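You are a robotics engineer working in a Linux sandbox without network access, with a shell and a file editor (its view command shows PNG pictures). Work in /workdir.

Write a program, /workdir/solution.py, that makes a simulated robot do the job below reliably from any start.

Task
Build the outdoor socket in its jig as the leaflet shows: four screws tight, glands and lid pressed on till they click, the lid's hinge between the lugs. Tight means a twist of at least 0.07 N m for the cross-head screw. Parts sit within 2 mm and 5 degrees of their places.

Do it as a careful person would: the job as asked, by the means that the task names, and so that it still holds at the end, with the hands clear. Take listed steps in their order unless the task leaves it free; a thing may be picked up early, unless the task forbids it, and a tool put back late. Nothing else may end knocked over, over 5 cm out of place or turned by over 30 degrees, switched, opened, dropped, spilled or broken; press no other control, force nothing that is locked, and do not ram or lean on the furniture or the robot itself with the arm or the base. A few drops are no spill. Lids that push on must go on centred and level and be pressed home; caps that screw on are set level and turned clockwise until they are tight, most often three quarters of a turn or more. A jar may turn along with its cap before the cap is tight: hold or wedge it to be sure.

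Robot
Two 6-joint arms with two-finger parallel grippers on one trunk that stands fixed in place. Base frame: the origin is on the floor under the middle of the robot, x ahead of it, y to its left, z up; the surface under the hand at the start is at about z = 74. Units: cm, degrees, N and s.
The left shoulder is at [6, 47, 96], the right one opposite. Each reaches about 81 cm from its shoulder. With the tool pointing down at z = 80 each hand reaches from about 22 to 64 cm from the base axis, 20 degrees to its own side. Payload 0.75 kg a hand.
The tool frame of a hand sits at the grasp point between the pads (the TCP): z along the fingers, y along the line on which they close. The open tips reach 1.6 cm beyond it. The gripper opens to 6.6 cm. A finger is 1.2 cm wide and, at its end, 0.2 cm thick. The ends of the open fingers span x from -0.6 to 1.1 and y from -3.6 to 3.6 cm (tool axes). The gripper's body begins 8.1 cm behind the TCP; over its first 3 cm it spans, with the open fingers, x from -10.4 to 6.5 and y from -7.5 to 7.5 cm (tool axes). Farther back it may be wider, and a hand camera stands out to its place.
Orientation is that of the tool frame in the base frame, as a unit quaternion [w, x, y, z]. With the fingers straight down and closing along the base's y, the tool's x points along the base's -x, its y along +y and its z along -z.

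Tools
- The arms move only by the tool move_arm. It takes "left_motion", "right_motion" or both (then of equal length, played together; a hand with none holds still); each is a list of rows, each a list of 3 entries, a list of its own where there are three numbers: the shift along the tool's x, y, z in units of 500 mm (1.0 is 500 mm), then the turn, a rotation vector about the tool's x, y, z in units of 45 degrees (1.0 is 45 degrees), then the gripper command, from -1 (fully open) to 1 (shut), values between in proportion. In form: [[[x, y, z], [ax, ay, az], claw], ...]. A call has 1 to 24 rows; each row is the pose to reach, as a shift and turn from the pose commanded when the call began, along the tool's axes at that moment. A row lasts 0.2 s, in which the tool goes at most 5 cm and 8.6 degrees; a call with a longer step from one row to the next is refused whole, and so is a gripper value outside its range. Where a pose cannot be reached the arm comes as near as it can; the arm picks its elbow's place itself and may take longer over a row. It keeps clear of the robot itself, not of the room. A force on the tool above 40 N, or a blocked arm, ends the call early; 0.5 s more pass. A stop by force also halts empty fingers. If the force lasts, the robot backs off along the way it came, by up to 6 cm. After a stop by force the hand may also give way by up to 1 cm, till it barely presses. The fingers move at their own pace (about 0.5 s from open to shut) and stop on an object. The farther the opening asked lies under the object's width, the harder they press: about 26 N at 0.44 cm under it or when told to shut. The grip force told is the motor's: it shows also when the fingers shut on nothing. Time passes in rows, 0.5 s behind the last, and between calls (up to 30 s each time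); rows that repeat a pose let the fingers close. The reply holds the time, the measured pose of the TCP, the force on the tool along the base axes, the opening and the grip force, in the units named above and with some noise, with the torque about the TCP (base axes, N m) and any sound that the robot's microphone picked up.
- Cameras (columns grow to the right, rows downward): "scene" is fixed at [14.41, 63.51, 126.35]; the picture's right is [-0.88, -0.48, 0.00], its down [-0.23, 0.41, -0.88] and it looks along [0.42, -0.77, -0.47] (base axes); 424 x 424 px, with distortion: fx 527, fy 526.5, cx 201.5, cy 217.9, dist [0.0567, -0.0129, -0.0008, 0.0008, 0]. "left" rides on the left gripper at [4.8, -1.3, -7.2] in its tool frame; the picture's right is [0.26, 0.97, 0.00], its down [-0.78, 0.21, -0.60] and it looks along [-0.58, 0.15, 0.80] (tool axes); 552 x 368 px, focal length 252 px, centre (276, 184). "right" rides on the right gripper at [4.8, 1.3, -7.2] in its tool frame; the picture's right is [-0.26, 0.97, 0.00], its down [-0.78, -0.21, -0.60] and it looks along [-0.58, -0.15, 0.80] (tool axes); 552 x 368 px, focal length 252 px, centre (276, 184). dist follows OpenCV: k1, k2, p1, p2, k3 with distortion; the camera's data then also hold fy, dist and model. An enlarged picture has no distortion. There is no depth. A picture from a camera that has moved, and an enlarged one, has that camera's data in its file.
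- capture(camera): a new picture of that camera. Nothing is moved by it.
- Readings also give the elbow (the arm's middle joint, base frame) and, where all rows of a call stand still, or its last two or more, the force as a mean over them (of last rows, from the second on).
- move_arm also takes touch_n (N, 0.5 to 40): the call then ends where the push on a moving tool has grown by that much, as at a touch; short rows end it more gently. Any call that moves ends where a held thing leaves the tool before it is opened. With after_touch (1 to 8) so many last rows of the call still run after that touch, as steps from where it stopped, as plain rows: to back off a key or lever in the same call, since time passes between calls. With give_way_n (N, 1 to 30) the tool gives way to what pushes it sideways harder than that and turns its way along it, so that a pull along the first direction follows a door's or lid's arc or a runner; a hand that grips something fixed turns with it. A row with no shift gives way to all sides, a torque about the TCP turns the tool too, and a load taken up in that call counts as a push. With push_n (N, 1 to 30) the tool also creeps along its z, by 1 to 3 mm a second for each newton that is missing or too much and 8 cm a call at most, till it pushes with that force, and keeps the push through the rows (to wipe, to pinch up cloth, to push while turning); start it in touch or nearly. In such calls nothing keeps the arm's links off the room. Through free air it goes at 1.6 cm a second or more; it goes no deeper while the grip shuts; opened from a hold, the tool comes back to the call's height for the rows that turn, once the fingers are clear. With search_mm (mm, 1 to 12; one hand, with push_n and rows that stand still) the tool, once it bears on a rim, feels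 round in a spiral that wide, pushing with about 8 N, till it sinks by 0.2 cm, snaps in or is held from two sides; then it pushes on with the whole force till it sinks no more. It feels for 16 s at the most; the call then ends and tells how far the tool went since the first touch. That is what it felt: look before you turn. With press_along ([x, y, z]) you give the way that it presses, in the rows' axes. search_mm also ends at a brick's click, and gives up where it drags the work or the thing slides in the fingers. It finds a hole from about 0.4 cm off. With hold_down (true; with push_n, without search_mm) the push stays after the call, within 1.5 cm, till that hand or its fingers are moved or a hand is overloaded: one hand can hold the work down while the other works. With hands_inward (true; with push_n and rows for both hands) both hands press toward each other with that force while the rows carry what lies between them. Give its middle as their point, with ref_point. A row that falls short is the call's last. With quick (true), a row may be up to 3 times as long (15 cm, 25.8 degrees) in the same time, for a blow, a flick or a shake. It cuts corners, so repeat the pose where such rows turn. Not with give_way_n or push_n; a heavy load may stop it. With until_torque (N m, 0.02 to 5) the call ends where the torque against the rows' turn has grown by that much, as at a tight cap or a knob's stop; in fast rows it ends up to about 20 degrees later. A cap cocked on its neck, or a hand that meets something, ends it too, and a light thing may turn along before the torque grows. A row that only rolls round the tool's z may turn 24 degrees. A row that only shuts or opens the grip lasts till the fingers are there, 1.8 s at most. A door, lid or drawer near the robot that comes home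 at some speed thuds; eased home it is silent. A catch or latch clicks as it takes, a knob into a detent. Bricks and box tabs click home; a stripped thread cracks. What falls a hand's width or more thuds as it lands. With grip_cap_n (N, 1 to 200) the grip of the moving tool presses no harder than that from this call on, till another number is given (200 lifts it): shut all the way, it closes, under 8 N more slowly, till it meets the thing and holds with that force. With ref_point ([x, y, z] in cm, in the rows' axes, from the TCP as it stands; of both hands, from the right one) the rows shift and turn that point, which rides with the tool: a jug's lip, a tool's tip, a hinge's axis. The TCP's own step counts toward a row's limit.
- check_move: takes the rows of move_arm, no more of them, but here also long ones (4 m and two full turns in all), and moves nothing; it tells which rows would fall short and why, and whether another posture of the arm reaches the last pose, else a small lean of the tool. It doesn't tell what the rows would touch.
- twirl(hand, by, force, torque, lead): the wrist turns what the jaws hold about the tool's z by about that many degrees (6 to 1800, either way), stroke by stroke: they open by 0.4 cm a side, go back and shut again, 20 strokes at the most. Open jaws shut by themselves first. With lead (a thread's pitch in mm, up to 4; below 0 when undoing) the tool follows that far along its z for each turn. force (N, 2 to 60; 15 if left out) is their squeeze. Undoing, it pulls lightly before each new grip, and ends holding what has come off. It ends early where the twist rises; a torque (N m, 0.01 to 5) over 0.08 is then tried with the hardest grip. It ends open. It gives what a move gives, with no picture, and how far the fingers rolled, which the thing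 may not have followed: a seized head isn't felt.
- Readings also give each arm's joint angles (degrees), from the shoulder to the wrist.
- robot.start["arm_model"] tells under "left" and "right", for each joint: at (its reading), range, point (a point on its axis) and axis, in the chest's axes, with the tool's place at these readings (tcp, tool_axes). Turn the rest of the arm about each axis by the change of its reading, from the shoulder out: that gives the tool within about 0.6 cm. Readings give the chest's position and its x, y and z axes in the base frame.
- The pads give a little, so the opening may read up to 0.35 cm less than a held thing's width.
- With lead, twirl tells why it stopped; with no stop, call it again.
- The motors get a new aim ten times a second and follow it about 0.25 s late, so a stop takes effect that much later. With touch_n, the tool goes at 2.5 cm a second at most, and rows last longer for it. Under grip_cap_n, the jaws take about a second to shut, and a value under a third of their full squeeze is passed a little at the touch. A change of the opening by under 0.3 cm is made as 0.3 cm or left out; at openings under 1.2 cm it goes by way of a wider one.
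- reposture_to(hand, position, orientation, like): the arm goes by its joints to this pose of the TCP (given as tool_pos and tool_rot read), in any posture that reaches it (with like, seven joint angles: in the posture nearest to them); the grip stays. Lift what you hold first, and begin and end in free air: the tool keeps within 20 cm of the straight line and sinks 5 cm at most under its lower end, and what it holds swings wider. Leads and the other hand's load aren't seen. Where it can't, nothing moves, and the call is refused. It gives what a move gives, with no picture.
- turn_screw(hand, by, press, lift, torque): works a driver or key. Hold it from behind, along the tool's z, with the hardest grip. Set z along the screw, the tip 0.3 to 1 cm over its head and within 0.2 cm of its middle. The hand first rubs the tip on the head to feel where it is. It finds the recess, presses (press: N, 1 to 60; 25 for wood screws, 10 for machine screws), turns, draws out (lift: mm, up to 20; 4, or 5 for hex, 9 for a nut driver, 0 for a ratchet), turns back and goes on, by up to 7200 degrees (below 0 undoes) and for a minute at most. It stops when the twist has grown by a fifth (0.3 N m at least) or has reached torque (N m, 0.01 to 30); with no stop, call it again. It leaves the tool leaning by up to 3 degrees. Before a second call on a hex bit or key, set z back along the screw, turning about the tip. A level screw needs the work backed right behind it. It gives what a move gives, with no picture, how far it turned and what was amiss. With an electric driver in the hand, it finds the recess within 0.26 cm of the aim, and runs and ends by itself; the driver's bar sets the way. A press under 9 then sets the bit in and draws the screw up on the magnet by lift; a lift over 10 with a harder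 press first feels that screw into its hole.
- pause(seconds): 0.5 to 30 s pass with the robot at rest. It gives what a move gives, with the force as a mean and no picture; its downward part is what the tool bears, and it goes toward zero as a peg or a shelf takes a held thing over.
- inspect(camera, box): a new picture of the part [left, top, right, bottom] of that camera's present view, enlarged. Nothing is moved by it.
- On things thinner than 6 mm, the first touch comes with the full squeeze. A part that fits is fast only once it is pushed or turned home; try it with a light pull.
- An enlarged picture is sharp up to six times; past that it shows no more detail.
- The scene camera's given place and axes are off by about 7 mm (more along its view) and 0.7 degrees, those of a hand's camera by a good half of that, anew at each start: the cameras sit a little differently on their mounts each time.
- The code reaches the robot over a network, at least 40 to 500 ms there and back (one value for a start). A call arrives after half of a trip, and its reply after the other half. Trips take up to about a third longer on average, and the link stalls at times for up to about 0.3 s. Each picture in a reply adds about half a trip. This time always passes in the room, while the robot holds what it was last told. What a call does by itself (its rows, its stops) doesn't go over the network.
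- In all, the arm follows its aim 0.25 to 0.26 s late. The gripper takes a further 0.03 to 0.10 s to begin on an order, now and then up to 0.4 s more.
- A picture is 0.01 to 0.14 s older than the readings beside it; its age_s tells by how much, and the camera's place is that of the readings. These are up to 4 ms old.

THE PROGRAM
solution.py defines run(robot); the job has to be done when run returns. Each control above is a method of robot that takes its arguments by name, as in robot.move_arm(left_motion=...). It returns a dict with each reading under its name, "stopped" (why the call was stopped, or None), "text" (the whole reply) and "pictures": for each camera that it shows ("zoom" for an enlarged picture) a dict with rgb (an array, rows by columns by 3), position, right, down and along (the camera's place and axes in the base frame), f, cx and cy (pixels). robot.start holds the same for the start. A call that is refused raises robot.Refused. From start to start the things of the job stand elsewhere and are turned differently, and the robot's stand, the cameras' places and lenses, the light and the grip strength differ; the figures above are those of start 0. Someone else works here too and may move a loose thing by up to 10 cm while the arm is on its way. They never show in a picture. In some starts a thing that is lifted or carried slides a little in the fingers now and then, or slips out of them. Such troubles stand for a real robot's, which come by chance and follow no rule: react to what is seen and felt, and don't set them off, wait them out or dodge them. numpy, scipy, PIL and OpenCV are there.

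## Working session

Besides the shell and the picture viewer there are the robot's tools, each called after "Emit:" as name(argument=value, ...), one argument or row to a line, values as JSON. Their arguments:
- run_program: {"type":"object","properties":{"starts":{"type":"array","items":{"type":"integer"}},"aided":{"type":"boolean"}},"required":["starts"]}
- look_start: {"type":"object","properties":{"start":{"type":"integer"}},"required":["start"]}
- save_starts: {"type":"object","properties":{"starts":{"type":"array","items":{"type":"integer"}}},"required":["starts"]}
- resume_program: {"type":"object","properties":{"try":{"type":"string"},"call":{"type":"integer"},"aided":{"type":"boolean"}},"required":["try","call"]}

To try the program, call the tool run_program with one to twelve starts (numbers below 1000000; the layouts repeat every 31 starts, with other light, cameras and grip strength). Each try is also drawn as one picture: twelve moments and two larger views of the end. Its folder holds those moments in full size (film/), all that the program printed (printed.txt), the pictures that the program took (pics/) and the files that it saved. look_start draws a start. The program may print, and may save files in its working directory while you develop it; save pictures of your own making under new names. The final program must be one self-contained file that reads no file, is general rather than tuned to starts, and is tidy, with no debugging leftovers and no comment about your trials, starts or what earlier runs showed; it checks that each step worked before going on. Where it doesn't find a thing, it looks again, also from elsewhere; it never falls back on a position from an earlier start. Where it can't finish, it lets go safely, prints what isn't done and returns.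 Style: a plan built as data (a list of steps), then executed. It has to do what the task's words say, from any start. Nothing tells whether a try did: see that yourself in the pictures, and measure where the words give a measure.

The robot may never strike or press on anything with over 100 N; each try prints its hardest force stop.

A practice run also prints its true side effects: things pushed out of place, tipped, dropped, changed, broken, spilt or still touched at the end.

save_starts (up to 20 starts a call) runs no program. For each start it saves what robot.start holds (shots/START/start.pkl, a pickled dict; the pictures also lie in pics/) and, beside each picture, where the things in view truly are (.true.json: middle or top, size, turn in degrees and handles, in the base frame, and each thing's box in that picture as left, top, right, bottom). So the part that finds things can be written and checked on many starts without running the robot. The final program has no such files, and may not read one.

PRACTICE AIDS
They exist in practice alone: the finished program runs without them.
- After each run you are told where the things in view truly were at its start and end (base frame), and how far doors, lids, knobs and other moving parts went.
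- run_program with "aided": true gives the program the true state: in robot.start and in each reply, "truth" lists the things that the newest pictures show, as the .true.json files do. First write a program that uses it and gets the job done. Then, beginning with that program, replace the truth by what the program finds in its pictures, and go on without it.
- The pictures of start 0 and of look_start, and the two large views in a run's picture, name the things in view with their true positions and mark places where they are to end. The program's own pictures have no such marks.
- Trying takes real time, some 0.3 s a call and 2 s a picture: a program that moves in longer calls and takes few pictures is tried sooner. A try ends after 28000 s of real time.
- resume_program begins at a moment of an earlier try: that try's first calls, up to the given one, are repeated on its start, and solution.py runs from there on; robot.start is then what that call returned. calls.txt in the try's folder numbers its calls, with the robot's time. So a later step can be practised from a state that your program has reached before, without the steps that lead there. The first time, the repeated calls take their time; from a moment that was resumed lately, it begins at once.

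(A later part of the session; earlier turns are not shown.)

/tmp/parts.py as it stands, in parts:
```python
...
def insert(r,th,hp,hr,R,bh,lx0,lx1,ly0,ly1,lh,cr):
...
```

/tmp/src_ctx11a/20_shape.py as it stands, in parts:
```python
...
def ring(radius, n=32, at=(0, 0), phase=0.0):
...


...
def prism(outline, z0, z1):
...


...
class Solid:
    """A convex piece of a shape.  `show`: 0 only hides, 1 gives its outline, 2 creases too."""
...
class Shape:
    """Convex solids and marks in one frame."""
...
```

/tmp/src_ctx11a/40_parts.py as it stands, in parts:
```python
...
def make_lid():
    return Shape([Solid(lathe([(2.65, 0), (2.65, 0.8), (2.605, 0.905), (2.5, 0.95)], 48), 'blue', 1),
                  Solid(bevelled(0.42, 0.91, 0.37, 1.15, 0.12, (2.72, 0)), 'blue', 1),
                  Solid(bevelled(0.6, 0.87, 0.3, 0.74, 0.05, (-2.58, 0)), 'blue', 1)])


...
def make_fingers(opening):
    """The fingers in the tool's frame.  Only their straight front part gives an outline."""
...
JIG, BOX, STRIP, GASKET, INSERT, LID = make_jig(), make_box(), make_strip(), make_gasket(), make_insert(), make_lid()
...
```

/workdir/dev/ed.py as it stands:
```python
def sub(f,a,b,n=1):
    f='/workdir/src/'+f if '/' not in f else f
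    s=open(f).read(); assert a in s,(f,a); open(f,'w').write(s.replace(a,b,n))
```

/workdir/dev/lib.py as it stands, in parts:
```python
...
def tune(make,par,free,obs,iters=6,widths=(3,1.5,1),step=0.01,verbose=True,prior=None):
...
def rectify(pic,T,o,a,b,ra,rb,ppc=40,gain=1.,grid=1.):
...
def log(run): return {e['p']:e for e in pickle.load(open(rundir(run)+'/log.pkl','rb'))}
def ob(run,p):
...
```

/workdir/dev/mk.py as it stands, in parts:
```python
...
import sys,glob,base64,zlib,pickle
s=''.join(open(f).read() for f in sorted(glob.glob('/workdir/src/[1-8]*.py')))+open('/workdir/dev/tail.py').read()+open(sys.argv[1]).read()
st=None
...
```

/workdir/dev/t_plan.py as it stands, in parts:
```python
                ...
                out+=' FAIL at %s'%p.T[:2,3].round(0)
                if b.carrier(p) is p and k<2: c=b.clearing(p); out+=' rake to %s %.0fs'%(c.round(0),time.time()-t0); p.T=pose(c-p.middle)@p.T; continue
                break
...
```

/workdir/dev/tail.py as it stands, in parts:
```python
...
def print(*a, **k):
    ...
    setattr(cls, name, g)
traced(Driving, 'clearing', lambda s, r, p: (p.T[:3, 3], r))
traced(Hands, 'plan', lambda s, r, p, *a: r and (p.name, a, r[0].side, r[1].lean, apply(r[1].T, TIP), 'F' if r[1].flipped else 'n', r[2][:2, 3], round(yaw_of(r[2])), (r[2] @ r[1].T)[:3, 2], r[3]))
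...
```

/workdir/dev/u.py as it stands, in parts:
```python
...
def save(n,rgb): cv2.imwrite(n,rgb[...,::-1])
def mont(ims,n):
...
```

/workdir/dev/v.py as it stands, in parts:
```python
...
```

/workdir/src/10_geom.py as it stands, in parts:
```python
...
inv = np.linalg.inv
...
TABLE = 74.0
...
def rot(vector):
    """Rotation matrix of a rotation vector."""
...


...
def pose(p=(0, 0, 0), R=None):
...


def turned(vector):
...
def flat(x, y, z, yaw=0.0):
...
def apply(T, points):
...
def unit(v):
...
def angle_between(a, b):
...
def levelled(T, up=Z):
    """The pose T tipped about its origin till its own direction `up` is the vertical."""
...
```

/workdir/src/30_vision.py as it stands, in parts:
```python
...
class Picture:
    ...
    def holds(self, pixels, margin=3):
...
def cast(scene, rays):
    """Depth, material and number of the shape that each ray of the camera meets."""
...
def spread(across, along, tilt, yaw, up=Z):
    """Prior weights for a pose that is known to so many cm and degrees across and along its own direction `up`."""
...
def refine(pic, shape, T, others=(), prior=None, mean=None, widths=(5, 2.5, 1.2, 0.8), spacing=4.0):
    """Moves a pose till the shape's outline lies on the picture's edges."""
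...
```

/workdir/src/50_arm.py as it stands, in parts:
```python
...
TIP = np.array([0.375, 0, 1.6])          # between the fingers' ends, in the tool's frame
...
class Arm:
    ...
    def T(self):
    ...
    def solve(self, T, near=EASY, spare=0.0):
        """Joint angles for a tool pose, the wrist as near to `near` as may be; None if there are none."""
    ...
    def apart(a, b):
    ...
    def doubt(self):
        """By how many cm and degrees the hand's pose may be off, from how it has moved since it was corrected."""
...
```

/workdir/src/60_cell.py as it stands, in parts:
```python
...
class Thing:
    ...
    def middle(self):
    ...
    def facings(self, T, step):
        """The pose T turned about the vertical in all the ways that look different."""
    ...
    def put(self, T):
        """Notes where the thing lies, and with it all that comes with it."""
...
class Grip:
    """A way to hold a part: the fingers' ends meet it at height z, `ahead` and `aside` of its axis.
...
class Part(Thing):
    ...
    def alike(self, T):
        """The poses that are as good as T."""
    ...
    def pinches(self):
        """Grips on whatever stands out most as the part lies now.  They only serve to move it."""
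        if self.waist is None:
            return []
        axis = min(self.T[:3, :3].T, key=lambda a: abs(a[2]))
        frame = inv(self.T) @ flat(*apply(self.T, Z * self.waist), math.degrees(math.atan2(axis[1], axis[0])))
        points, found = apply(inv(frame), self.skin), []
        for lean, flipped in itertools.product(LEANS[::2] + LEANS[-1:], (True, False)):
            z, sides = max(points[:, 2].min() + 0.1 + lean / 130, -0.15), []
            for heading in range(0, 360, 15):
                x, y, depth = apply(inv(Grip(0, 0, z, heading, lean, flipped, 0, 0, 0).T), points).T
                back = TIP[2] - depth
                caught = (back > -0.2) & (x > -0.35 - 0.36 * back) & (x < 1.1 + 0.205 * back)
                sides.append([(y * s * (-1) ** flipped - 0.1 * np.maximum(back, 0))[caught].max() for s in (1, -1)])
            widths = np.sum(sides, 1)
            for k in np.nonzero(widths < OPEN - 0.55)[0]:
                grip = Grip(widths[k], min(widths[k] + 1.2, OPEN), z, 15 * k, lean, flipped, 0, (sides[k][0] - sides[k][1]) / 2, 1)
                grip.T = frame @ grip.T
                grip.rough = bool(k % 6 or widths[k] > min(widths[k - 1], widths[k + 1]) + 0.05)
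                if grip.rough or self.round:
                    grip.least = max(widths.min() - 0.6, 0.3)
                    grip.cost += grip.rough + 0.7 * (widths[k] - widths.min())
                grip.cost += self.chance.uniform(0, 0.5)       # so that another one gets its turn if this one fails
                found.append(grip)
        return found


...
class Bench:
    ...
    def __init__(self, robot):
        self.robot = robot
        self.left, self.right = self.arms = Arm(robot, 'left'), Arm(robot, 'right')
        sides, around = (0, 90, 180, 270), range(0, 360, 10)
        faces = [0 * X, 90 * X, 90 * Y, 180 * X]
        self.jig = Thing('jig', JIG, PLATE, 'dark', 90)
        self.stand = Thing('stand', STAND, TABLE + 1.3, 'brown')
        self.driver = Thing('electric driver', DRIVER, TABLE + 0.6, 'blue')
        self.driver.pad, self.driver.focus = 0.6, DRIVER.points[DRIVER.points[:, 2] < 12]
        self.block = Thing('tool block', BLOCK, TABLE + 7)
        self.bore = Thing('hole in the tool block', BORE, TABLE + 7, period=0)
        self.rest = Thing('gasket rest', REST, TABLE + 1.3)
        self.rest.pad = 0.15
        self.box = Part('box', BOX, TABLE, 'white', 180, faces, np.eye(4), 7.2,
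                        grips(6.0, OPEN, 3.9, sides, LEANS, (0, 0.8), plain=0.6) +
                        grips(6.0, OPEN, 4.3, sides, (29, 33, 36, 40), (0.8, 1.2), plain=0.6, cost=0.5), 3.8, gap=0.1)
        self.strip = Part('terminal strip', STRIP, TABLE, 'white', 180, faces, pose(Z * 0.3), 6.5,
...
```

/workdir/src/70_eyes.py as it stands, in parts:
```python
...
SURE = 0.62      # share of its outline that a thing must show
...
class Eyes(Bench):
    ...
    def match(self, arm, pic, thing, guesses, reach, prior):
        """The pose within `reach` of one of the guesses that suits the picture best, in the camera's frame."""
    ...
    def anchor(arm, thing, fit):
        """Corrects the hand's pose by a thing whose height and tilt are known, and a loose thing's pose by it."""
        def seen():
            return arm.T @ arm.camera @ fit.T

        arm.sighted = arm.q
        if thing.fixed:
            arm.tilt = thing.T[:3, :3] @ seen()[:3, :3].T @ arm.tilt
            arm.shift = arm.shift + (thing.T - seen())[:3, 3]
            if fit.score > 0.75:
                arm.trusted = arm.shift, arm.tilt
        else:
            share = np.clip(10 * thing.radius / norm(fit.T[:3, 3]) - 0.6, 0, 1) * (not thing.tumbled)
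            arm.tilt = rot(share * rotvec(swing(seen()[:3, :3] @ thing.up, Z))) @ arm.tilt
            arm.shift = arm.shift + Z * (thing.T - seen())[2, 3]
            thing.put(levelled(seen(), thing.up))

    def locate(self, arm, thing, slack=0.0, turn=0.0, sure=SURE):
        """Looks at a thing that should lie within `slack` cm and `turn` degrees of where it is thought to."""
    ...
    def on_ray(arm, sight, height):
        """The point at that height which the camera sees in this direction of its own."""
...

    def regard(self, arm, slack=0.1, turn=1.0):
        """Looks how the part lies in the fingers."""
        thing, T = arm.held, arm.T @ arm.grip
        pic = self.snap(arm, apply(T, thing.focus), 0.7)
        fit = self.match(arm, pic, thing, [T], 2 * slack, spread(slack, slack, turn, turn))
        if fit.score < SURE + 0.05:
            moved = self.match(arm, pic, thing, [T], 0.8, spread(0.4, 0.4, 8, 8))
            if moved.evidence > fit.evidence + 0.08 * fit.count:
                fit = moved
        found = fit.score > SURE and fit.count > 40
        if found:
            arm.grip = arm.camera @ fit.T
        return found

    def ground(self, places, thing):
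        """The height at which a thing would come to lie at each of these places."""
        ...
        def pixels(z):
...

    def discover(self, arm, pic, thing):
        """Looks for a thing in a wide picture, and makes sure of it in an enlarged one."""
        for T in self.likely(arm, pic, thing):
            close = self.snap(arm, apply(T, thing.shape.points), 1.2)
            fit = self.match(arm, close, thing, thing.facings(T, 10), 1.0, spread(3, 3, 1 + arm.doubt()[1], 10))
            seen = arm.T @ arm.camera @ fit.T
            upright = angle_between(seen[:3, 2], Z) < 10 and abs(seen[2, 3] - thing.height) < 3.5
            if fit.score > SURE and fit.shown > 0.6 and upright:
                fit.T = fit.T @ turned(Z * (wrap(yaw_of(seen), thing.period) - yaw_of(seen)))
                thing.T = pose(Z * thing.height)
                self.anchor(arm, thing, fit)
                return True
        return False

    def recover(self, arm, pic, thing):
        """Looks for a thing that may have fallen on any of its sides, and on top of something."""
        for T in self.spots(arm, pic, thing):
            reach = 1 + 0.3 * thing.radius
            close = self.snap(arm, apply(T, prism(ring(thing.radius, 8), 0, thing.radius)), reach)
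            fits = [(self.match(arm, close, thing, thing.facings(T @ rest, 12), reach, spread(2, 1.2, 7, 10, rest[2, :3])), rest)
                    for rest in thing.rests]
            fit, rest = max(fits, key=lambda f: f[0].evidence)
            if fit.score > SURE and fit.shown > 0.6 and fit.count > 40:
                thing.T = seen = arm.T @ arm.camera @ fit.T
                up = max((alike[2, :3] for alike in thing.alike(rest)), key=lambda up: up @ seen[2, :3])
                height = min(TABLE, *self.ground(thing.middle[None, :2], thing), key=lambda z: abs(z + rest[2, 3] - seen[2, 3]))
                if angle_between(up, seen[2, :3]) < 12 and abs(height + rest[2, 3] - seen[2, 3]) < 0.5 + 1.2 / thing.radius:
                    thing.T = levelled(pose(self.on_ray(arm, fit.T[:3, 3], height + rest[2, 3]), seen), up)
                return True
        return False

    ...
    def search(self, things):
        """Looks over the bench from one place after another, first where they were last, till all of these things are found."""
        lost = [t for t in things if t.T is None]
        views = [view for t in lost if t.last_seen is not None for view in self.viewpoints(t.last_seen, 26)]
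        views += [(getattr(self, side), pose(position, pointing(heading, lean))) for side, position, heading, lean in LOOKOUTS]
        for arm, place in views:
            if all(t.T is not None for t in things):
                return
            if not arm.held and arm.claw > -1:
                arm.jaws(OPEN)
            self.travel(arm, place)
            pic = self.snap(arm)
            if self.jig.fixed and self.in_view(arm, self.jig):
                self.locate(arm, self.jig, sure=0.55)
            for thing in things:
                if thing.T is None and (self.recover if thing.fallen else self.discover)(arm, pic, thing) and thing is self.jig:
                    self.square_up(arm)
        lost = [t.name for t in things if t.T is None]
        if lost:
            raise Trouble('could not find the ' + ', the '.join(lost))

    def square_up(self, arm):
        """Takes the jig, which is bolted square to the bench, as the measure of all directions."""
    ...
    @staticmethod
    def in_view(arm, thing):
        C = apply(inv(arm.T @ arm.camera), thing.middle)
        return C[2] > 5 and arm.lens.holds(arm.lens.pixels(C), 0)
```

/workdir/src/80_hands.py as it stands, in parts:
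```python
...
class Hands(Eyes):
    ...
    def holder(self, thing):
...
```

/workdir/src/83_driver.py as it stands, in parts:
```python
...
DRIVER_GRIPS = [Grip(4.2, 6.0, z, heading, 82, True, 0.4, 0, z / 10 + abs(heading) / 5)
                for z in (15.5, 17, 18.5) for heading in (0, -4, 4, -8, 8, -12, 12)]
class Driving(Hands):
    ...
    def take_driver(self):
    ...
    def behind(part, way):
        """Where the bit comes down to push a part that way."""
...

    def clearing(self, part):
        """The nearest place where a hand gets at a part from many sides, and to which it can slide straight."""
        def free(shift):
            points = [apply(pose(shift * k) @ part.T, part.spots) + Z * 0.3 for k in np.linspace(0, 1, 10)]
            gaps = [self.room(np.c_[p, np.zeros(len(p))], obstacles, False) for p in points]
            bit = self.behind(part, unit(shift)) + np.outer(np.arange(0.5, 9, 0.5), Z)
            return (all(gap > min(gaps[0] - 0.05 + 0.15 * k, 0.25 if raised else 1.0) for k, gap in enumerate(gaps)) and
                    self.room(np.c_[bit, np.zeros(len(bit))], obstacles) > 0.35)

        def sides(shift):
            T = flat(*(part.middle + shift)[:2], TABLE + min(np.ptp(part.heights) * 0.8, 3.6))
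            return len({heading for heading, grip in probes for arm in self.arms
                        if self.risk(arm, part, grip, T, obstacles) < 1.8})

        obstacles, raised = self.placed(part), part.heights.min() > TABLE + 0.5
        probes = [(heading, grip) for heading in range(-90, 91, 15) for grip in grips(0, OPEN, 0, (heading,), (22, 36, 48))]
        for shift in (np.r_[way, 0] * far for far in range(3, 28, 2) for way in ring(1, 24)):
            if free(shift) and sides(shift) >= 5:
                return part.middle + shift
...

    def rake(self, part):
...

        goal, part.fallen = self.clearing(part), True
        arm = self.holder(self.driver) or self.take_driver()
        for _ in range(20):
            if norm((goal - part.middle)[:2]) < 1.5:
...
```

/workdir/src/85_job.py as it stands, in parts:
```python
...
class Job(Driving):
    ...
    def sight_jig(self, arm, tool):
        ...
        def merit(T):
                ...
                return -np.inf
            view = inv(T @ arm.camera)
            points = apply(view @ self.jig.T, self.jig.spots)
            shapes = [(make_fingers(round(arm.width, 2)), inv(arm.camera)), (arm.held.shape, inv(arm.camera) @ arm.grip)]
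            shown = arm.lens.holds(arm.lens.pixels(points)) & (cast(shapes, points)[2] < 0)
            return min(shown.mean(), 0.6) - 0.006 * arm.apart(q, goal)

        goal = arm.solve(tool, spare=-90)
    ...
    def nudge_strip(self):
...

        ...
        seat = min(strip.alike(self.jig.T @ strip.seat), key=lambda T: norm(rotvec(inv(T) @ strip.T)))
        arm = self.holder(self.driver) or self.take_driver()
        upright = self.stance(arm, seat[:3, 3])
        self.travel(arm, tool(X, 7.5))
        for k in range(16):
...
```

```bash
cd /workdir && export OMP_NUM_THREADS=1 OPENBLAS_NUM_THREADS=1 && cp -r src /tmp/src_ctx12a && python3 - <<'E'
import sys; sys.path.insert(0,'dev')
from ed import sub
f='src/60_cell.py'
sub(f,"""            z, sides = max(points[:, 2].min() + 0.1 + lean / 130, -0.15), []
            for heading in range(0, 360, 15):
                x, y, depth = apply(inv(Grip(0, 0, z, heading, lean, flipped, 0, 0, 0).T), points).T
                back = TIP[2] - depth
                caught = (back > -0.2) & (x > -0.35 - 0.36 * back) & (x < 1.1 + 0.205 * back)
""","""            z, ahead, sides = max(points[:, 2].min() + 0.1 + lean / 130, -0.15), min(lean / 80, 0.4), []
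            for heading in range(0, 360, 15):
                x, y, depth = apply(inv(Grip(0, 0, z, heading, lean, flipped, ahead, 0, 0).T), points).T
                back = TIP[2] - depth
                caught = (back > -0.08) & (x > -0.25 - 0.36 * back) & (x < 1.0 + 0.205 * back)
""")
sub(f,"z, 15 * k, lean, flipped, 0, (sides[k][0]","z, 15 * k, lean, flipped, ahead, (sides[k][0]")
sub(f,"grip.least = max(widths.min() - 0.6, 0.3)","grip.least = max(widths.min() - 1.5, 0.3)")
sub(f,"self.driver.pad, self.driver.focus = 0.6,","self.driver.pad, self.driver.focus = 0.4,")
f='src/70_eyes.py'
sub(f,"""            if fit.score > 0.75:
""","""            if fit.score > 0.75 and fit.count > 200:
""")
sub(f,"""    def regard(self, arm,""","""    def lay(self, arm, thing, fit, rest):
        \"\"\"Notes that a thing lies where it is seen, at the height and the tilt of the pose `rest`.\"\"\"
        body = thing.shape.solids[0].points.mean(0)
        place = self.on_ray(arm, apply(fit.T, body), apply(rest, body)[2])
        thing.put(levelled(pose(place, arm.T @ arm.camera @ fit.T), rest[2, :3]) @ pose(-body))

    def regard(self, arm,""")
sub(f,"""    def discover(self, arm, pic, thing):
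        \"\"\"Looks for a thing in a wide picture, and makes sure of it in an enlarged one.\"\"\"
""","""    def discover(self, arm, pic, thing, exact):
        \"\"\"Looks for a thing in a wide picture, and makes sure of it in an enlarged one.  `exact`: the hand's pose is.\"\"\"
""")
sub(f,"""                thing.T = pose(Z * thing.height)
                self.anchor(arm, thing, fit)
""","""                thing.T = pose(Z * thing.height)
                if exact:
                    self.lay(arm, thing, fit, thing.T)
                else:
                    self.anchor(arm, thing, fit)
""")
sub(f,"""            fits = [(self.match(arm, close, thing, thing.facings(T @ rest, 12), reach, spread(2, 1.2, 7, 10, rest[2, :3])), rest)
                    for rest in thing.rests]
            fit, rest = max(fits, key=lambda f: f[0].evidence)
            if fit.score > SURE and fit.shown > 0.6 and fit.count > 40:
                thing.T = seen = arm.T @ arm.camera @ fit.T
                up = max((alike[2, :3] for alike in thing.alike(rest)), key=lambda up: up @ seen[2, :3])
                height = min(TABLE, *self.ground(thing.middle[None, :2], thing), key=lambda z: abs(z + rest[2, 3] - seen[2, 3]))
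                if angle_between(up, seen[2, :3]) < 12 and abs(height + rest[2, 3] - seen[2, 3]) < 0.5 + 1.2 / thing.radius:
                    thing.T = levelled(pose(self.on_ray(arm, fit.T[:3, 3], height + rest[2, 3]), seen), up)
                return True
""","""            fits = [(self.match(arm, close, thing, thing.facings(T @ rest, 12), reach,
                                spread(2, 1, 1 + arm.doubt()[1] / 2, 10, rest[2, :3])), rest) for rest in thing.rests]
            fit, rest = max(fits, key=lambda f: f[0].evidence)
            if fit.score > SURE and fit.shown > 0.6 and fit.count > 40:
                thing.T = seen = arm.T @ arm.camera @ fit.T
                rest = max(thing.alike(rest), key=lambda alike: alike[2, :3] @ seen[2, :3])
                height = min(TABLE, *self.ground(thing.middle[None, :2], thing), key=lambda z: abs(z + rest[2, 3] - seen[2, 3]))
                self.lay(arm, thing, fit, pose(Z * height) @ rest)
                return True
""")
sub(f,"""            if self.jig.fixed and self.in_view(arm, self.jig):
                self.locate(arm, self.jig, sure=0.55)
            for thing in things:
                if thing.T is None and (self.recover if thing.fallen else self.discover)(arm, pic, thing) and thing is self.jig:
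                    self.square_up(arm)
""","""            exact = self.jig.fixed and self.in_view(arm, self.jig, arm.T) > 0.45 and self.locate(arm, self.jig, sure=0.55)
            for thing in (t for t in things if t.T is None):
                if thing.fallen:
                    self.recover(arm, pic, thing)
                elif self.discover(arm, pic, thing, exact) and thing is self.jig:
                    self.square_up(arm)
                    exact = True
""")
sub(f,"""    def in_view(arm, thing):
        C = apply(inv(arm.T @ arm.camera), thing.middle)
        return C[2] > 5 and arm.lens.holds(arm.lens.pixels(C), 0)
""","""    def in_view(arm, thing, tool):
        \"\"\"The share of a thing that the camera sees past the fingers and what they hold, with the tool at that pose.\"\"\"
        points = apply(inv(tool @ arm.camera) @ thing.T, thing.spots)
        shapes = [(make_fingers(round(arm.width, 2)), inv(arm.camera))]
        shapes += [(arm.held.shape, inv(arm.camera) @ arm.grip)] if arm.held else []
        return np.mean(arm.lens.holds(arm.lens.pixels(points)) & (cast(shapes, points)[2] < 0))
""")
f='src/85_job.py'
sub(f,"""            view = inv(T @ arm.camera)
            points = apply(view @ self.jig.T, self.jig.spots)
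            shapes = [(make_fingers(round(arm.width, 2)), inv(arm.camera)), (arm.held.shape, inv(arm.camera) @ arm.grip)]
            shown = arm.lens.holds(arm.lens.pixels(points)) & (cast(shapes, points)[2] < 0)
            return min(shown.mean(), 0.6) - 0.006 * arm.apart(q, goal)
""","""            return min(self.in_view(arm, self.jig, T), 0.6) - 0.006 * arm.apart(q, goal)
""")
f='src/83_driver.py'
sub(f,"""        def sides(shift):""","""        def reached(shift):
            tips = [self.behind(part, unit(shift)) + shift * k for k in (0, 0.5, 1)]
            return any(all(arm.solve(flat(*tip, heading) @ DRIVER_GRIPS[0].T, spare=5) is not None for tip in tips)
                       for heading in range(-80, 81, 10))

        def sides(shift):""")
sub(f,"if free(shift) and sides(shift) >= 5:","if free(shift) and reached(shift) and sides(shift) >= 5:")
sub(f,"    def clearing(self, part):","    def clearing(self, arm, part):")
sub(f,"""        goal, part.fallen = self.clearing(part), True
        arm = self.holder(self.driver) or self.take_driver()
""","""        arm = self.holder(self.driver) or self.take_driver()
        goal, part.fallen = self.clearing(arm, part), True
""")
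sub('dev/tail.py',"lambda s, r, p: (p.T[:3, 3], r))","lambda s, r, a, p: (p.T[:3, 3], r))")
sub('dev/t_plan.py',"b.clearing(p)","b.clearing(b.right,p)")
E
grep -n "for arm in self.arms" src/83_driver.py; timeout 550 python3 dev/t_plan.py 9 15 30 2 2>&1 | cut -c1-200
```

```text
85:            return len({heading for heading, grip in probes for arm in self.arms
 9 box    [0.5] | l L0F z3.90 d0.0 ->(32 -0) z[ 0.  0. -1.] r0.5 1s [0.5] | r L0F z3.90 d0.0 ->(50 -15) z[ 0.  0. -1.] r0.9 1s
 9 termin [0.5] | l L0F z1.17 d0.7 ->(29 3) z[ 0.  0. -1.] r0.5 1s [0.5] | r L0F z1.17 d0.7 ->(50 -15) z[ 0.  0. -1.] r1.2 1s
 9 right  [1.9] | r L37F z0.84 d0.0 ->(50 -18) z[ 0.3  0.8 -0.5] r5.4 3s
 9 left g [1.2] | r L30n z0.60 d0.0 ->(29 -3) z[-0.5  0.1 -0.9] r0.8 3s [1.8] | l L37F z0.84 d0.0 ->(50 -12) z[ 0.3 -0.8 -0.5] r3.9 3s
 9 gasket [1.1] | l L8n z-0.15 d0.3 ->(32 0) z[ 0.1  0.  -1. ] r0.7 1s [0.5] | r L0F z-0.15 d0.3 ->(50 -15) z[ 0.  0. -1.] r1.4 1s
 9 insert [0.5] | r L0F z0.75 d0.0 ->(50 -15) z[ 0.  0. -1.] r0.9 1s
 9 scr1   [0.9] | r L8n z-0.40 d0.4 ->(53 -13) z[ 0.1  0.1 -1. ] r1.7 2s
 9 scr2   [1.0] | r L15n z-0.40 d0.4 ->(53 -17) z[ 0.   0.3 -1. ] r1.3 2s
 9 scr3   [1.2] | r L22n z-0.40 d0.4 ->(48 -13) z[ 0.3 -0.3 -0.9] r1.0 2s
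 9 scr4   [1.2] | r L8n z-0.40 d0.4 ->(48 -17) z[ 0.1  0.1 -1. ] r1.1 2s
 9 lid    FAIL at [59. -5.] rake to [58.  0. 75.] 1s [1.4] | l L36F z0.35 d0.0 ->(35 0) z[-0.3 -0.5 -0.8] r0.9 1s [0.5] | r L0F z0.35 d0.0 ->(50 -15) z[ 0.  0. -1.] r1.0 1s
15 box    [0.6] | r L0F z3.90 d0.0 ->(50 -15) z[ 0.  0. -1.] r0.9 1s
15 termin [1.0] | l L36n z0.60 d3.7 ->(35 0) z[-0.  -0.6 -0.8] r0.8 1s [0.5] | r L0F z1.17 d0.7 ->(50 -15) z[ 0.  0. -1.] r1.2 1s
15 right  [2.2] | r L51n z0.84 d0.0 ->(50 -18) z[ 0.5  0.6 -0.5] r4.7 3s
15 left g [1.2] | r L30F z0.60 d0.0 ->(29 -3) z[-0.1  0.5 -0.9] r0.8 3s [1.6] | l L37F z0.84 d0.0 ->(50 -12) z[ 0.3 -0.8 -0.5] r3.7 3s
15 gasket [0.8] | l L0F z-0.15 d0.3 ->(32 0) z[ 0.  0. -1.] r0.5 1s [0.5] | r L0F z-0.15 d0.3 ->(50 -15) z[ 0.  0. -1.] r1.4 1s
15 insert [0.7] | l L15F z0.75 d0.0 ->(32 0) z[-0.  -0.3 -1. ] r0.6 1s [0.5] | r L0F z0.75 d0.0 ->(50 -15) z[ 0.  0. -1.] r0.9 1s
15 scr1   [0.9] | r L8n z-0.40 d0.4 ->(53 -13) z[ 0.1  0.1 -1. ] r1.7 2s
15 scr2   [1.1] | r L15n z-0.40 d0.4 ->(53 -17) z[ 0.   0.3 -1. ] r1.3 2s
15 scr3   [1.2] | r L22n z-0.40 d0.4 ->(48 -13) z[ 0.3 -0.3 -0.9] r1.0 2s
15 scr4   [1.2] | r L8n z-0.40 d0.4 ->(48 -17) z[ 0.1  0.1 -1. ] r1.1 2s
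15 lid    [0.6] | l L8F z0.35 d0.0 ->(35 0) z[-0.  -0.1 -1. ] r0.6 1s [0.5] | r L0F z0.35 d0.0 ->(50 -15) z[ 0.  0. -1.] r1.0 1s
30 box    [0.5] | r L0F z3.90 d0.0 ->(50 -15) z[ 0.  0. -1.] r0.9 1s
30 termin [5.5] | l L52nR z0.75 d0.0 ->(29 -6) z[-0.2 -0.8 -0.6] r4.4 1s [0.5] | r L0F z1.17 d0.7 ->(50 -15) z[ 0.  0. -1.] r1.2 1s
30 right  [1.9] | r L37F z0.84 d0.0 ->(50 -18) z[ 0.2  0.8 -0.6] r5.0 3s
30 left g [1.2] | r L30n z0.60 d0.0 ->(29 3) z[ 0.   0.5 -0.9] r0.8 3s [1.8] | l L37F z0.84 d0.0 ->(50 -12) z[ 0.3 -0.8 -0.5] r4.0 3s
30 gasket [1.3] | r L8F z-0.15 d0.3 ->(50 -15) z[ 0.1 -0.  -1. ] r1.7 1s
30 insert [0.5] | r L0F z0.75 d0.0 ->(50 -15) z[ 0.  0. -1.] r0.9 1s
30 scr1   [0.9] | r L8n z-0.40 d0.4 ->(53 -13) z[ 0.1  0.1 -1. ] r1.7 2s
30 scr2   [1.0] | r L15n z-0.40 d0.4 ->(53 -17) z[ 0.   0.3 -1. ] r1.3 2s
30 scr3   [1.2] | r L22n z-0.40 d0.4 ->(48 -13) z[ 0.3 -0.3 -0.9] r1.0 2s
30 scr4   [1.2] | r L8n z-0.40 d0.4 ->(48 -17) z[ 0.1  0.1 -1. ] r1.1 2s
30 lid    [0.7] | l L15F z0.35 d0.0 ->(29 3) z[-0.2  0.1 -1. ] r0.6 1s [0.5] | r L0F z0.35 d0.0 ->(50 -15) z[ 0.  0. -1.] r1.0 1s
 2 box    [0.5] | l L0F z3.90 d0.0 ->(29 9) z[ 0.  0. -1.] r0.5 1s [0.7] | r L22F z3.90 d0.0 ->(50 -5) z[ 0.4 -0.  -0.9] r1.5 1s
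 2 termin [0.7] | r L12n z1.17 d0.7 ->(50 -5) z[ 0.2  0.  -1. ] r2.8 1s
 2 right  [1.9] | r L37F z0.84 d0.0 ->(50 -8) z[ 0.3  0.8 -0.5] r3.4 3s
 2 left g [1.2] | r L30F z0.60 d0.0 ->(29 -3) z[-0.1  0.5 -0.9] r0.8 3s [0.9] | l L30F z0.60 d0.0 ->(50 -2) z[ 0.  -0.9 -0.5] r2.2 3s
 2 gasket [0.8] | l L0F z-0.15 d0.3 ->(35 0) z[ 0.  0. -1.] r0.5 1s [0.6] | r L8F z-0.15 d0.3 ->(50 -5) z[ 0.1 -0.  -1. ] r2.2 1s
 2 insert [2.4] | l L29n z0.85 d0.0 ->(35 -0) z[ 0.5 -0.1 -0.9] r1.5 1s [0.6] | r L15F z0.75 d0.0 ->(50 -5) z[ 0.2  0.1 -1. ] r1.2 1s
 2 scr1   [1.3] | r L29n z-0.40 d0.4 ->(53 -3) z[ 0.5  0.1 -0.9] r2.1 2s
 2 scr2   [1.1] | r L22n z-0.40 d0.4 ->(53 -7) z[ 0.3  0.3 -0.9] r1.7 2s
 2 scr3   [1.4] | r L36n z-0.40 d0.4 ->(48 -3) z[ 0.6  0.  -0.8] r1.3 2s
 2 scr4   [0.9] | r L8n z-0.40 d0.4 ->(48 -7) z[ 0.1  0.1 -1. ] r1.0 2s
 2 lid    [0.9] | l L15F z0.35 d0.0 ->(29 3) z[-0.   0.3 -1. ] r0.6 1s [0.7] | r L22F z0.35 d0.0 ->(50 -5) z[ 0.4  0.  -0.9] r1.3 1s
```

```bash
cd /workdir && export OMP_NUM_THREADS=1 OPENBLAS_NUM_THREADS=1; grep -h "sees lid" runs/057_start8/dev.txt | cut -c1-120 | head -12; P=$(grep -h "sees lid" runs/057_start8/dev.txt | sed 's/.* p\([0-9]*\)\].*/\1/' | head -6 | tr '\n' ' '); python3 dev/v.py 057_start8 3 0.8 $P
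```

```text
  [28 p14] l sees lid 0.92 n178 reach 1.0 d [ 0.3   0.14 -0.46] [-4.5  1.5  1. ]
  [910 p250] l sees lid 0.97 n193 reach 3.2 d [-0.3  -0.08 -0.2 ] [-2.8  3.3  2. ]
  [912 p251] l sees lid 0.92 n350 reach 0.5 d [-0.09 -0.11 -0.01] [ 0.1 -0.7  0.2]
  [924 p252] l sees lid 0.92 n352 reach 0.3 d [ 0.01 -0.01  0.15] [ 0.2 -2.5 -0.7]
  [927 p253] l sees lid 0.94 n346 reach 0.2 d [-0.   -0.01  0.01] [ 0.  -0.6 -0.1]
  [938 p254] l sees lid 0.97 n217 reach 2.6 d [0.25 0.19 0.22] [-2.1 -1.4  0.1]
  [945 p255] r sees lid 0.97 n175 reach 3.2 d [-0.16 -0.92 -0.18] [-5.9  1.3 -1.4]
  [947 p256] r sees lid 0.92 n283 reach 0.7 d [-0.01 -0.23 -0.04] [-0.1  0.2 -0.5]
  [949 p257] r sees lid 0.93 n315 reach 0.3 d [ 0.01 -0.03  0.04] [0.2 0.  0.1]
  [951 p258] r sees lid 0.95 n315 reach 0.2 d [ 0.01 -0.01  0.03] [0.1 0.  0. ]
  [953 p259] r sees lid 0.93 n313 reach 0.2 d [ 0.01  0.02 -0.01] [ 0.1 -0.  -0. ]
  [959 p260] r sees lid 0.93 n294 reach 0.3 d [-0.1   0.02  0.02] [1.7 0.1 0.4]
```

View /tmp/a.png

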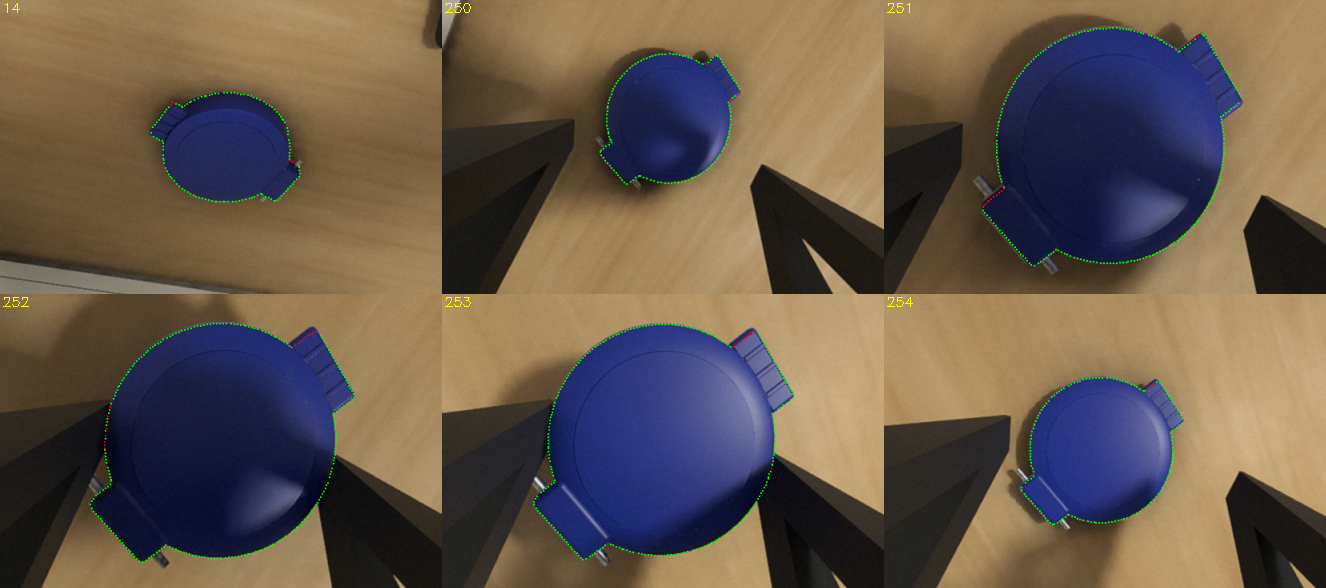

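```bash
cd /workdir && export OMP_NUM_THREADS=1 OPENBLAS_NUM_THREADS=1; cat > /tmp/t.py <<'E'
import sys; sys.path.insert(0,'/workdir/dev')
from lib import *
ims=[]
for p in (251,253,257,14):
    o=ob('057_start8',p); ims.append(rectify(o[0],o[1],(0,0,0.78),Y,X,(-2,2),(1.8,3.6),100,1.2,0.5))
    print(inv(o[1])[:3,3])
save('/tmp/a.png',mont(ims,2))
E
python3 /tmp/t.py
```

```text
[ 0.571 -1.181 11.159]
[ 0.452 -1.846  9.959]
[ 0.572 -1.552 11.422]
[-19.111  27.59   38.946]
```

View /tmp/a.png

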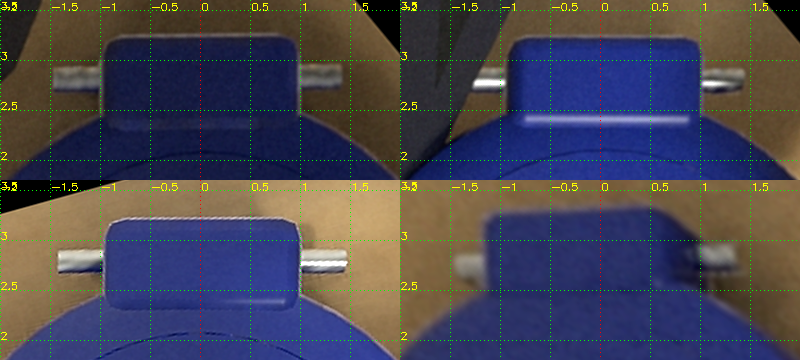

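```bash
cd /workdir && export OMP_NUM_THREADS=1 OPENBLAS_NUM_THREADS=1; cat > /tmp/t.py <<'E'
import sys; sys.path.insert(0,'/workdir/dev')
from lib import *
def lid(z=0.8,x=2.8,r=0.125,h=1.43):
    return Shape(LID.solids[:3]+[Solid(apply(pose((x,0,z),rot(X*90)),prism(ring(r,12),-h,h)),'steel',1)])
obs=[]
for d in sorted(glob.glob('runs/05[1-7]*')):
    run=d[5:]
    try: L=log(run)
    except Exception: continue
    for p,e in L.items():
        if e['name']=='lid' and e['score']>0.7:
            try: o=ob(run,p)
            except Exception: continue
            obs.append((run,p,o))
print(len(obs))
tune(lid,dict(z=.8,x=2.8,r=.125,h=1.43),['z','x','r','h'],[list(o) for _,_,o in obs[::2]],iters=4,widths=(1.5,1),verbose=True)
N=lid(); out=[]
for run,p,(pic,T,oth) in obs:
    fine=max(0.028*pic.f/T[2,3],1.2); pr=spread(.5,.5,3,5); r=[]
    for sh in (LID,N):
        f=[refine(pic,sh,T@turned(Z*a),oth,pr,T@turned(Z*a),(2*fine,fine),3) for a in (0,180)]
        r.append(round(f[0].evidence-f[1].evidence))
    out.append('%s:%d n%d %s'%(run[1:3]+'_'+run[9:],p,f[0].count,r))
print('; '.join(out))
E
python3 /tmp/t.py 2>&1 | cut -c1-6000
```

```text
199
{'z': 0.73, 'x': 2.818, 'r': 0.099, 'h': 1.429} 
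 sd [0.002 0.001 0.    0.001] 
 scores [0.92 0.9  0.81 0.81 0.88 0.89 0.87 0.75 0.74 0.68 0.62 0.78 0.81 0.79 0.8  0.92 0.89 0.81 0.75 0.87 0.8  0.77 0.84 0.8  0.68 0.92 0.8  0.8  0.81 0.94 0.89 0.87 0.71 0.63 0.82 0.83 0.77 0.9  0.86
 0.81 0.84 0.76 0.91 0.83 0.71 0.7  0.82 0.77 0.77 0.75 0.71 0.67 0.7  0.77 0.81 0.66 0.63 0.54 0.61 0.57 0.84 0.78 0.79 0.77 0.79 0.85 0.88 0.89 0.81 0.83 0.82 0.91 0.91 0.91 0.92 0.92 0.94 0.92
 0.9  0.94 0.82 0.69 0.93 0.86 0.93 0.87 0.79 0.74 0.66 0.82 0.86 0.87 0.85 0.95 0.89 0.88 0.79 0.78 0.79 0.89]
51_1:14 n201 [16, 22]; 51_21:16 n243 [25, 34]; 51_21:265 n219 [20, 30]; 51_21:266 n357 [43, 64]; 51_21:267 n365 [40, 58]; 51_21:268 n369 [49, 55]; 51_21:269 n356 [23, 70]; 51_21:270 n355 [55, 67]; 51_21:271 n223 [17, 30]; 51_21:272 n201 [2, 16]; 51_21:273 n299 [21, 36]; 51_21:274 n338 [34, 51]; 51_21:275 n333 [50, 67]; 51_21:277 n333 [10, 25]; 51_21:279 n330 [16, 27]; 51_21:281 n336 [14, 27]; 51_21:283 n334 [10, 28]; 51_21:285 n333 [-13, 9]; 51_21:287 n330 [14, 26]; 51_21:289 n329 [-15, 3]; 51_21:292 n278 [1, 10]; 51_25:15 n198 [16, 21]; 51_26:15 n214 [8, 17]; 51_26:221 n191 [14, 33]; 51_26:222 n369 [31, 55]; 51_26:223 n374 [26, 80]; 51_26:224 n372 [54, 81]; 51_26:225 n346 [38, 66]; 51_26:226 n342 [33, 52]; 51_26:227 n207 [16, 30]; 51_26:228 n215 [4, 16]; 51_26:229 n295 [21, 36]; 51_26:230 n336 [38, 54]; 51_26:231 n331 [48, 69]; 51_26:233 n333 [16, 24]; 51_26:235 n334 [13, 29]; 51_26:237 n333 [10, 29]; 51_26:239 n329 [-6, 4]; 51_26:241 n331 [58, 81]; 51_26:243 n332 [20, 34]; 51_26:245 n333 [22, 42]; 51_26:247 n332 [17, 31]; 51_26:249 n331 [22, 37]; 51_26:251 n330 [51, 68]; 51_26:253 n333 [18, 33]; 51_26:255 n332 [21, 31]; 51_26:257 n331 [26, 35]; 51_26:259 n332 [-7, 8]; 51_26:261 n332 [24, 41]; 51_29:16 n194 [3, 12]; 51_7:13 n241 [19, 24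]; 52_26:1 n189 [15, 33]; 52_26:2 n367 [20, 44]; 52_26:3 n375 [44, 55]; 52_26:4 n370 [50, 78]; 52_26:5 n374 [18, 84]; 52_26:6 n352 [35, 67]; 52_26:7 n345 [28, 51]; 52_26:8 n208 [17, 30]; 52_26:9 n217 [2, 17]; 52_26:10 n301 [28, 43]; 52_26:11 n332 [35, 50]; 52_26:12 n331 [44, 62]; 52_26:14 n331 [19, 24]; 52_26:16 n334 [6, 21]; 52_26:18 n334 [10, 21]; 52_26:20 n333 [1, 13]; 52_26:23 n286 [15, 24]; 53_0:15 n229 [7, 24]; 53_0:271 n201 [19, 29]; 53_0:272 n322 [30, 42]; 53_0:273 n366 [54, 62]; 53_0:274 n367 [40, 56]; 53_0:275 n211 [11, 23]; 53_0:276 n183 [0, 8]; 53_0:277 n339 [19, 42]; 53_0:278 n334 [33, 41]; 53_0:280 n318 [20, 39]; 53_0:282 n331 [8, 30]; 53_0:284 n328 [19, 40]; 53_0:286 n327 [24, 47]; 53_0:288 n324 [10, 32]; 53_0:291 n281 [9, 22]; 53_2:14 n199 [15, 24]; 53_25:15 n194 [18, 20]; 53_3:14 n206 [22, 31]; 53_3:258 n195 [4, -9]; 53_3:259 n280 [2, -15]; 53_3:260 n346 [-5, -19]; 53_3:261 n363 [3, -18]; 53_3:262 n325 [-15, -27]; 53_3:263 n327 [-14, -28]; 53_3:264 n202 [1, -10]; 53_3:265 n206 [3, -12]; 53_3:266 n322 [4, -12]; 53_3:267 n357 [2, -13]; 53_3:268 n353 [2, -17]; 53_3:269 n332 [-2, -19]; 53_3:271 n332 [-12, -4]; 53_3:273 n330 [-2, -11]; 53_3:275 n332 [-13, -28]; 53_3:277 n330 [-9, -24]; 53_3:279 n328 [-10, -25]; 53_3:282 n309 [7, 21]; 53_3:283 n208 [-7, 5]; 53_3:284 n318 [27, 30]; 53_3:285 n317 [14, 17]; 53_3:286 n320 [22, 39]; 53_3:287 n214 [2, -7]; 53_3:288 n287 [2, -13]; 53_3:289 n348 [-11, -19]; 53_3:290 n361 [11, -5]; 53_3:291 n327 [-38, -49]; 53_3:293 n318 [-32, -41]; 53_3:295 n331 [-38, -47]; 53_3:297 n329 [-34, -39]; 53_3:299 n329 [-30, -25]; 53_3:301 n320 [-28, -20]; 53_3:303 n324 [-27, -37]; 53_3:305 n329 [-17, -39]; 53_3:307 n176 [5, 15]; 53_3:308 n220 [11, 21]; 53_3:309 n323 [19, 29]; 53_3:310 n336 [25, 38]; 53_3:311 n333 [22, 38]; 53_3:312 n324 [21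, 24]; 53_4:17 n208 [4, 17]; 53_4:245 n182 [13, 32]; 53_4:246 n372 [50, 78]; 53_4:247 n383 [54, 74]; 53_4:248 n364 [39, 89]; 53_4:249 n359 [54, 69]; 53_4:250 n210 [11, 21]; 53_4:251 n188 [4, 17]; 53_4:252 n331 [40, 58]; 53_4:253 n332 [47, 70]; 53_4:255 n330 [24, 48]; 53_4:257 n335 [31, 29]; 53_4:259 n335 [29, 37]; 53_4:261 n335 [24, 41]; 53_4:263 n335 [24, 46]; 53_4:266 n265 [22, 40]; 53_5:15 n208 [14, 23]; 53_6:14 n193 [28, 35]; 53_7:13 n238 [18, 24]; 54_2:14 n199 [14, 27]; 54_25:15 n197 [18, 22]; 54_28:17 n179 [12, 16]; 54_5:15 n205 [11, 22]; 54_6:15 n190 [25, 31]; 54_7:13 n242 [20, 24]; 55_12:10 n224 [35, 24]; 55_13:15 n194 [25, 30]; 55_2:15 n198 [13, 22]; 55_5:16 n205 [14, 23]; 55_6:15 n192 [25, 29]; 55_7:13 n234 [16, 22]; 56_12:10 n217 [26, 16]; 56_13:16 n197 [26, 35]; 56_14:13 n199 [5, -5]; 56_2:14 n197 [15, 22]; 56_25:15 n194 [17, 23]; 57_10:16 n191 [2, -7]; 57_10:225 n202 [8, 18]; 57_10:226 n215 [10, 23]; 57_10:227 n354 [33, 59]; 57_10:228 n334 [38, 68]; 57_10:229 n332 [29, 49]; 57_10:230 n197 [5, 26]; 57_10:231 n174 [3, 15]; 57_10:232 n329 [26, 42]; 57_10:233 n334 [58, 80]; 57_10:235 n337 [15, 29]; 57_10:237 n337 [17, 34]; 57_10:239 n336 [18, 33]; 57_10:241 n336 [18, 36]; 57_10:244 n283 [18, 28]; 57_11:15 n209 [23, 26]; 57_2:15 n201 [15, 26]; 57_29:17 n191 [0, 10]; 57_8:14 n195 [17, 25]; 57_8:250 n219 [6, 25]; 57_8:251 n390 [43, 76]; 57_8:252 n382 [43, 59]; 57_8:253 n378 [45, 75]; 57_8:254 n244 [5, 26]; 57_8:255 n195 [2, 16]; 57_8:256 n320 [12, 46]; 57_8:257 n352 [28, 59]; 57_8:258 n356 [28, 63]; 57_8:259 n352 [19, 54]; 57_8:260 n336 [40, 73]; 57_8:262 n336 [16, 35]; 57_8:264 n331 [12, 23]; 57_8:266 n333 [16, 28]; 57_8:268 n330 [17, 42]; 57_8:270 n333 [21, 46]; 57_8:273 n277 [30, 34]; 57_9:10 n208 [20, 32]
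```

```bash
cd /workdir && export OMP_NUM_THREADS=1 OPENBLAS_NUM_THREADS=1 && python3 - <<'E'
import sys; sys.path.insert(0,'dev')
from ed import sub
sub('src/40_parts.py',"""(-2.58, 0)), 'blue', 1)])""","""(-2.58, 0)), 'blue', 1),
                  Solid(apply(pose((2.81, 0, 0.75), rot(X * 90)), prism(ring(0.11, 12), -1.43, 1.43)), 'steel', 1)])""")
E
for r in 057_start8 057_start10 057_start2 057_start29; do echo == $r; sed -n '/^STEP 5 /,/^STEP 7 /p' runs/$r/dev.txt | grep -E "STEP|wriggle|press |snap|TROUBLE|feel left -|line up" | cut -c1-100; done | head -90
```

```text
== 057_start8
STEP 5 press in the right gland
  line up [-0.7   0.45  1.3 ] [ 0.5  0.7 -0.1]
  line up [-0.07 -0.05  0.03] [ 0.4  0.1 -0. ]
   feel left -0.37 short 0.03 [-0.12  0.13  0.03] [-2.9 -0.7  4.3]
  line up [-0.02 -1.03 -0.01] [-0.3 -0.2 -1.2]
  line up [0.06 0.02 0.02] [-0.6  0.2 -0.6]
   feel left -0.02 short 0.10 [ 0.03 -0.1  -0.09] [-0.1 -0.3  0.1]
   feel left -0.22 short 0.10 [ 0.1  -0.1  -0.12] [-0.3 -1.3 -0. ]
   feel left -0.42 short 0.09 [ 0.21 -0.09 -0.15] [-2.5 -3.   1.4]
   press 10 [-0.01  0.05 -0.01] [ -2.1 -11.8   0.1]
  [272]  heard: snap
   press 14 [-0.08  0.15  0.02] [  0.  -14.3  -2. ]
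STEP 6 press in the left gland
   feel left -0.06 short 0.17 [-0.05  0.18  0.17] [-1.9  2.7  4.5]
  line up [-0.23  0.64 -0.07] [-1.5  0.2  0.3]
  line up [ 0.05 -0.11  0.07] [-0.1 -0.2 -0.3]
  line up [-0.01 -0.01  0.05] [ 0.  -0.1  0.1]
   feel left -0.01 short 0.13 [-0.02  0.13 -0.11] [-0.9  0.8  0.1]
   feel left -0.21 short 0.09 [ 0.12  0.09 -0.18] [-3.7  5.9  2. ]
   press 10 [ 0.01 -0.02  0.06] [ 1.  10.3 -2.5]
  [386]  heard: snap
   press 14 [-0.04 -0.12  0.08] [ 0.6 13.9 -2.7]
STEP 7 lay the gasket on the box
== 057_start10
STEP 5 press in the right gland
  line up [ 0.12 -0.73 -0.  ] [ 0.6 -0.1  0.3]
  line up [-0.03  0.02  0.08] [ 0.9 -0.1  0.3]
  line up [ 0.02 -0.07 -0.05] [ 0.2 -0.4  0. ]
   feel left -0.13 short 0.18 [ 0.1  -0.18 -0.15] [-2.3 -3.   1. ]
   feel left -0.33 short 0.13 [ 0.09 -0.13 -0.17] [-5.5 -5.8  2.5]
   press 10 [-0.04  0.01 -0.01] [  0.2 -10.9  -0.7]
   press 14 [-0.06  0.02 -0.01] [  1.  -13.7  -1.8]
  [313]  heard: snap
   press 18 [-0.05  0.08  0.04] [  1.7 -17.2  -4.4]
STEP 6 press in the left gland
  line up [0.06 0.58 0.08] [0.3 0.7 0.1]
  line up [-0.06  0.07 -0.03] [ 0.2 -0.2 -0.1]
   feel left -0.13 short 0.12 [ 0.1   0.12 -0.07] [-0.4  1.1 -0.2]
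   feel left -0.33 short 0.09 [ 0.17  0.09 -0.16] [-3.6  7.   2.9]
   press 10 [-0.   -0.05  0.03] [-1.3 11.7 -1.1]
  [388]  heard: snap
   press 14 [-0.07 -0.16  0.09] [ 1.5 12.9 -3.4]
STEP 7 lay the gasket on the box
== 057_start2
STEP 5 press in the right gland
  line up [-0.52 -0.04  0.87] [0.4 1.  0.2]
  line up [-0.02  0.01 -0.03] [-0.1 -0.2  0.3]
   feel left -0.03 short -0.04 [-0.01  0.01 -0.04] [-0.6  0.2  1.3]
   feel left -0.43 short -0.04 [ 0.15 -0.01 -0.04] [-2.3 -0.2  4.2]
TROUBLE in 5 press in the right gland : the right gland slipped out of the fingers
   feel left -0.09 short 0.14 [ 0.41 -0.02  0.14] [0.6 0.5 0.9]
   feel left -0.29 short 0.14 [0.47 0.05 0.14] [-0.1 -0.8  3.5]
  line up [-0.04 -0.83 -0.02] [ 1.1  0.  -0.4]
  line up [-0.01  0.06  0.04] [ 0.1 -0.2  0.2]
   feel left -0.06 short 0.08 [ 0.09 -0.08 -0.17] [-1.3 -1.9  0.6]
   feel left -0.26 short 0.06 [ 0.11 -0.06 -0.2 ] [-2.9 -4.   2.2]
   press 10 [-0.    0.02  0.03] [ -1.4 -12.7  -0.2]
  [331]  heard: snap
   press 14 [-0.05  0.11  0.08] [ -0.6 -14.9  -2.3]
STEP 6 press in the left gland
   feel left -0.12 short 0.20 [ 0.15 -0.02  0.2 ] [-0.5  1.   6.2]
  line up [-0.48  0.89 -0.37] [0.5 0.6 1.5]
  line up [-0.01  0.05  0.09] [0.1 0.1 0.3]
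  line up [-0.07 -0.11  0.02] [ 0.2 -0.  -0.2]
   feel left -0.11 short 0.14 [ 0.06  0.14 -0.05] [-1.   0.9  0.4]
   feel left -0.31 short 0.10 [ 0.07  0.1  -0.07] [-3.4  4.4  2.1]
   press 10 [-0.02 -0.06  0.05] [ 0.4  9.4 -2.2]
   press 14 [-0.03 -0.09  0.06] [ 0.8 13.2 -2.6]
  [406]  heard: snap
   press 18 [-0.09 -0.27  0.09] [ 3.4 14.4 -4.1]
STEP 7 lay the gasket on the box
== 057_start29
STEP 5 press in the right gland
  line up [ 0.12 -0.93 -0.2 ] [1.3 0.3 0.4]
  line up [-0.04  0.    0.01] [-0.1 -0.1  0.1]
   feel left -0.00 short 0.24 [ 0.08 -0.24 -0.06] [-1.4 -1.4  0.2]
   feel left -0.20 short 0.19 [ 0.12 -0.19 -0.09] [-2.6 -3.7  1.6]
   feel left -0.40 short 0.17 [ 0.13 -0.17 -0.1 ] [-4.6 -5.   2.3]
   press 10 [0.   0.08 0.07] [  0.7 -10.5  -1.9]
   press 14 [-0.01  0.1   0.1 ] [  2.  -13.1  -2.3]
  [364]  heard: snap
   press 18 [-0.06  0.2   0.14] [  0.1 -18.7  -1.7]
STEP 6 press in the left gland
   feel left -0.06 short 0.24 [ 0.48 -0.07  0.24] [-0.8 -1.1  2.4]
   feel left -0.26 short 0.24 [0.57 0.02 0.24] [-1.5 -1.2  5.1]
  line up [-0.16  0.44  0.11] [-0.7 -0.3  0.8]
  line up [ 0.02 -0.01  0.13] [-0.4 -0.2  0.4]
  line up [-0.   -0.05  0.02] [-0.  -0.   0.2]
   feel left -0.05 short 0.18 [ 0.1   0.18 -0.09] [-3.6  4.   2. ]
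```

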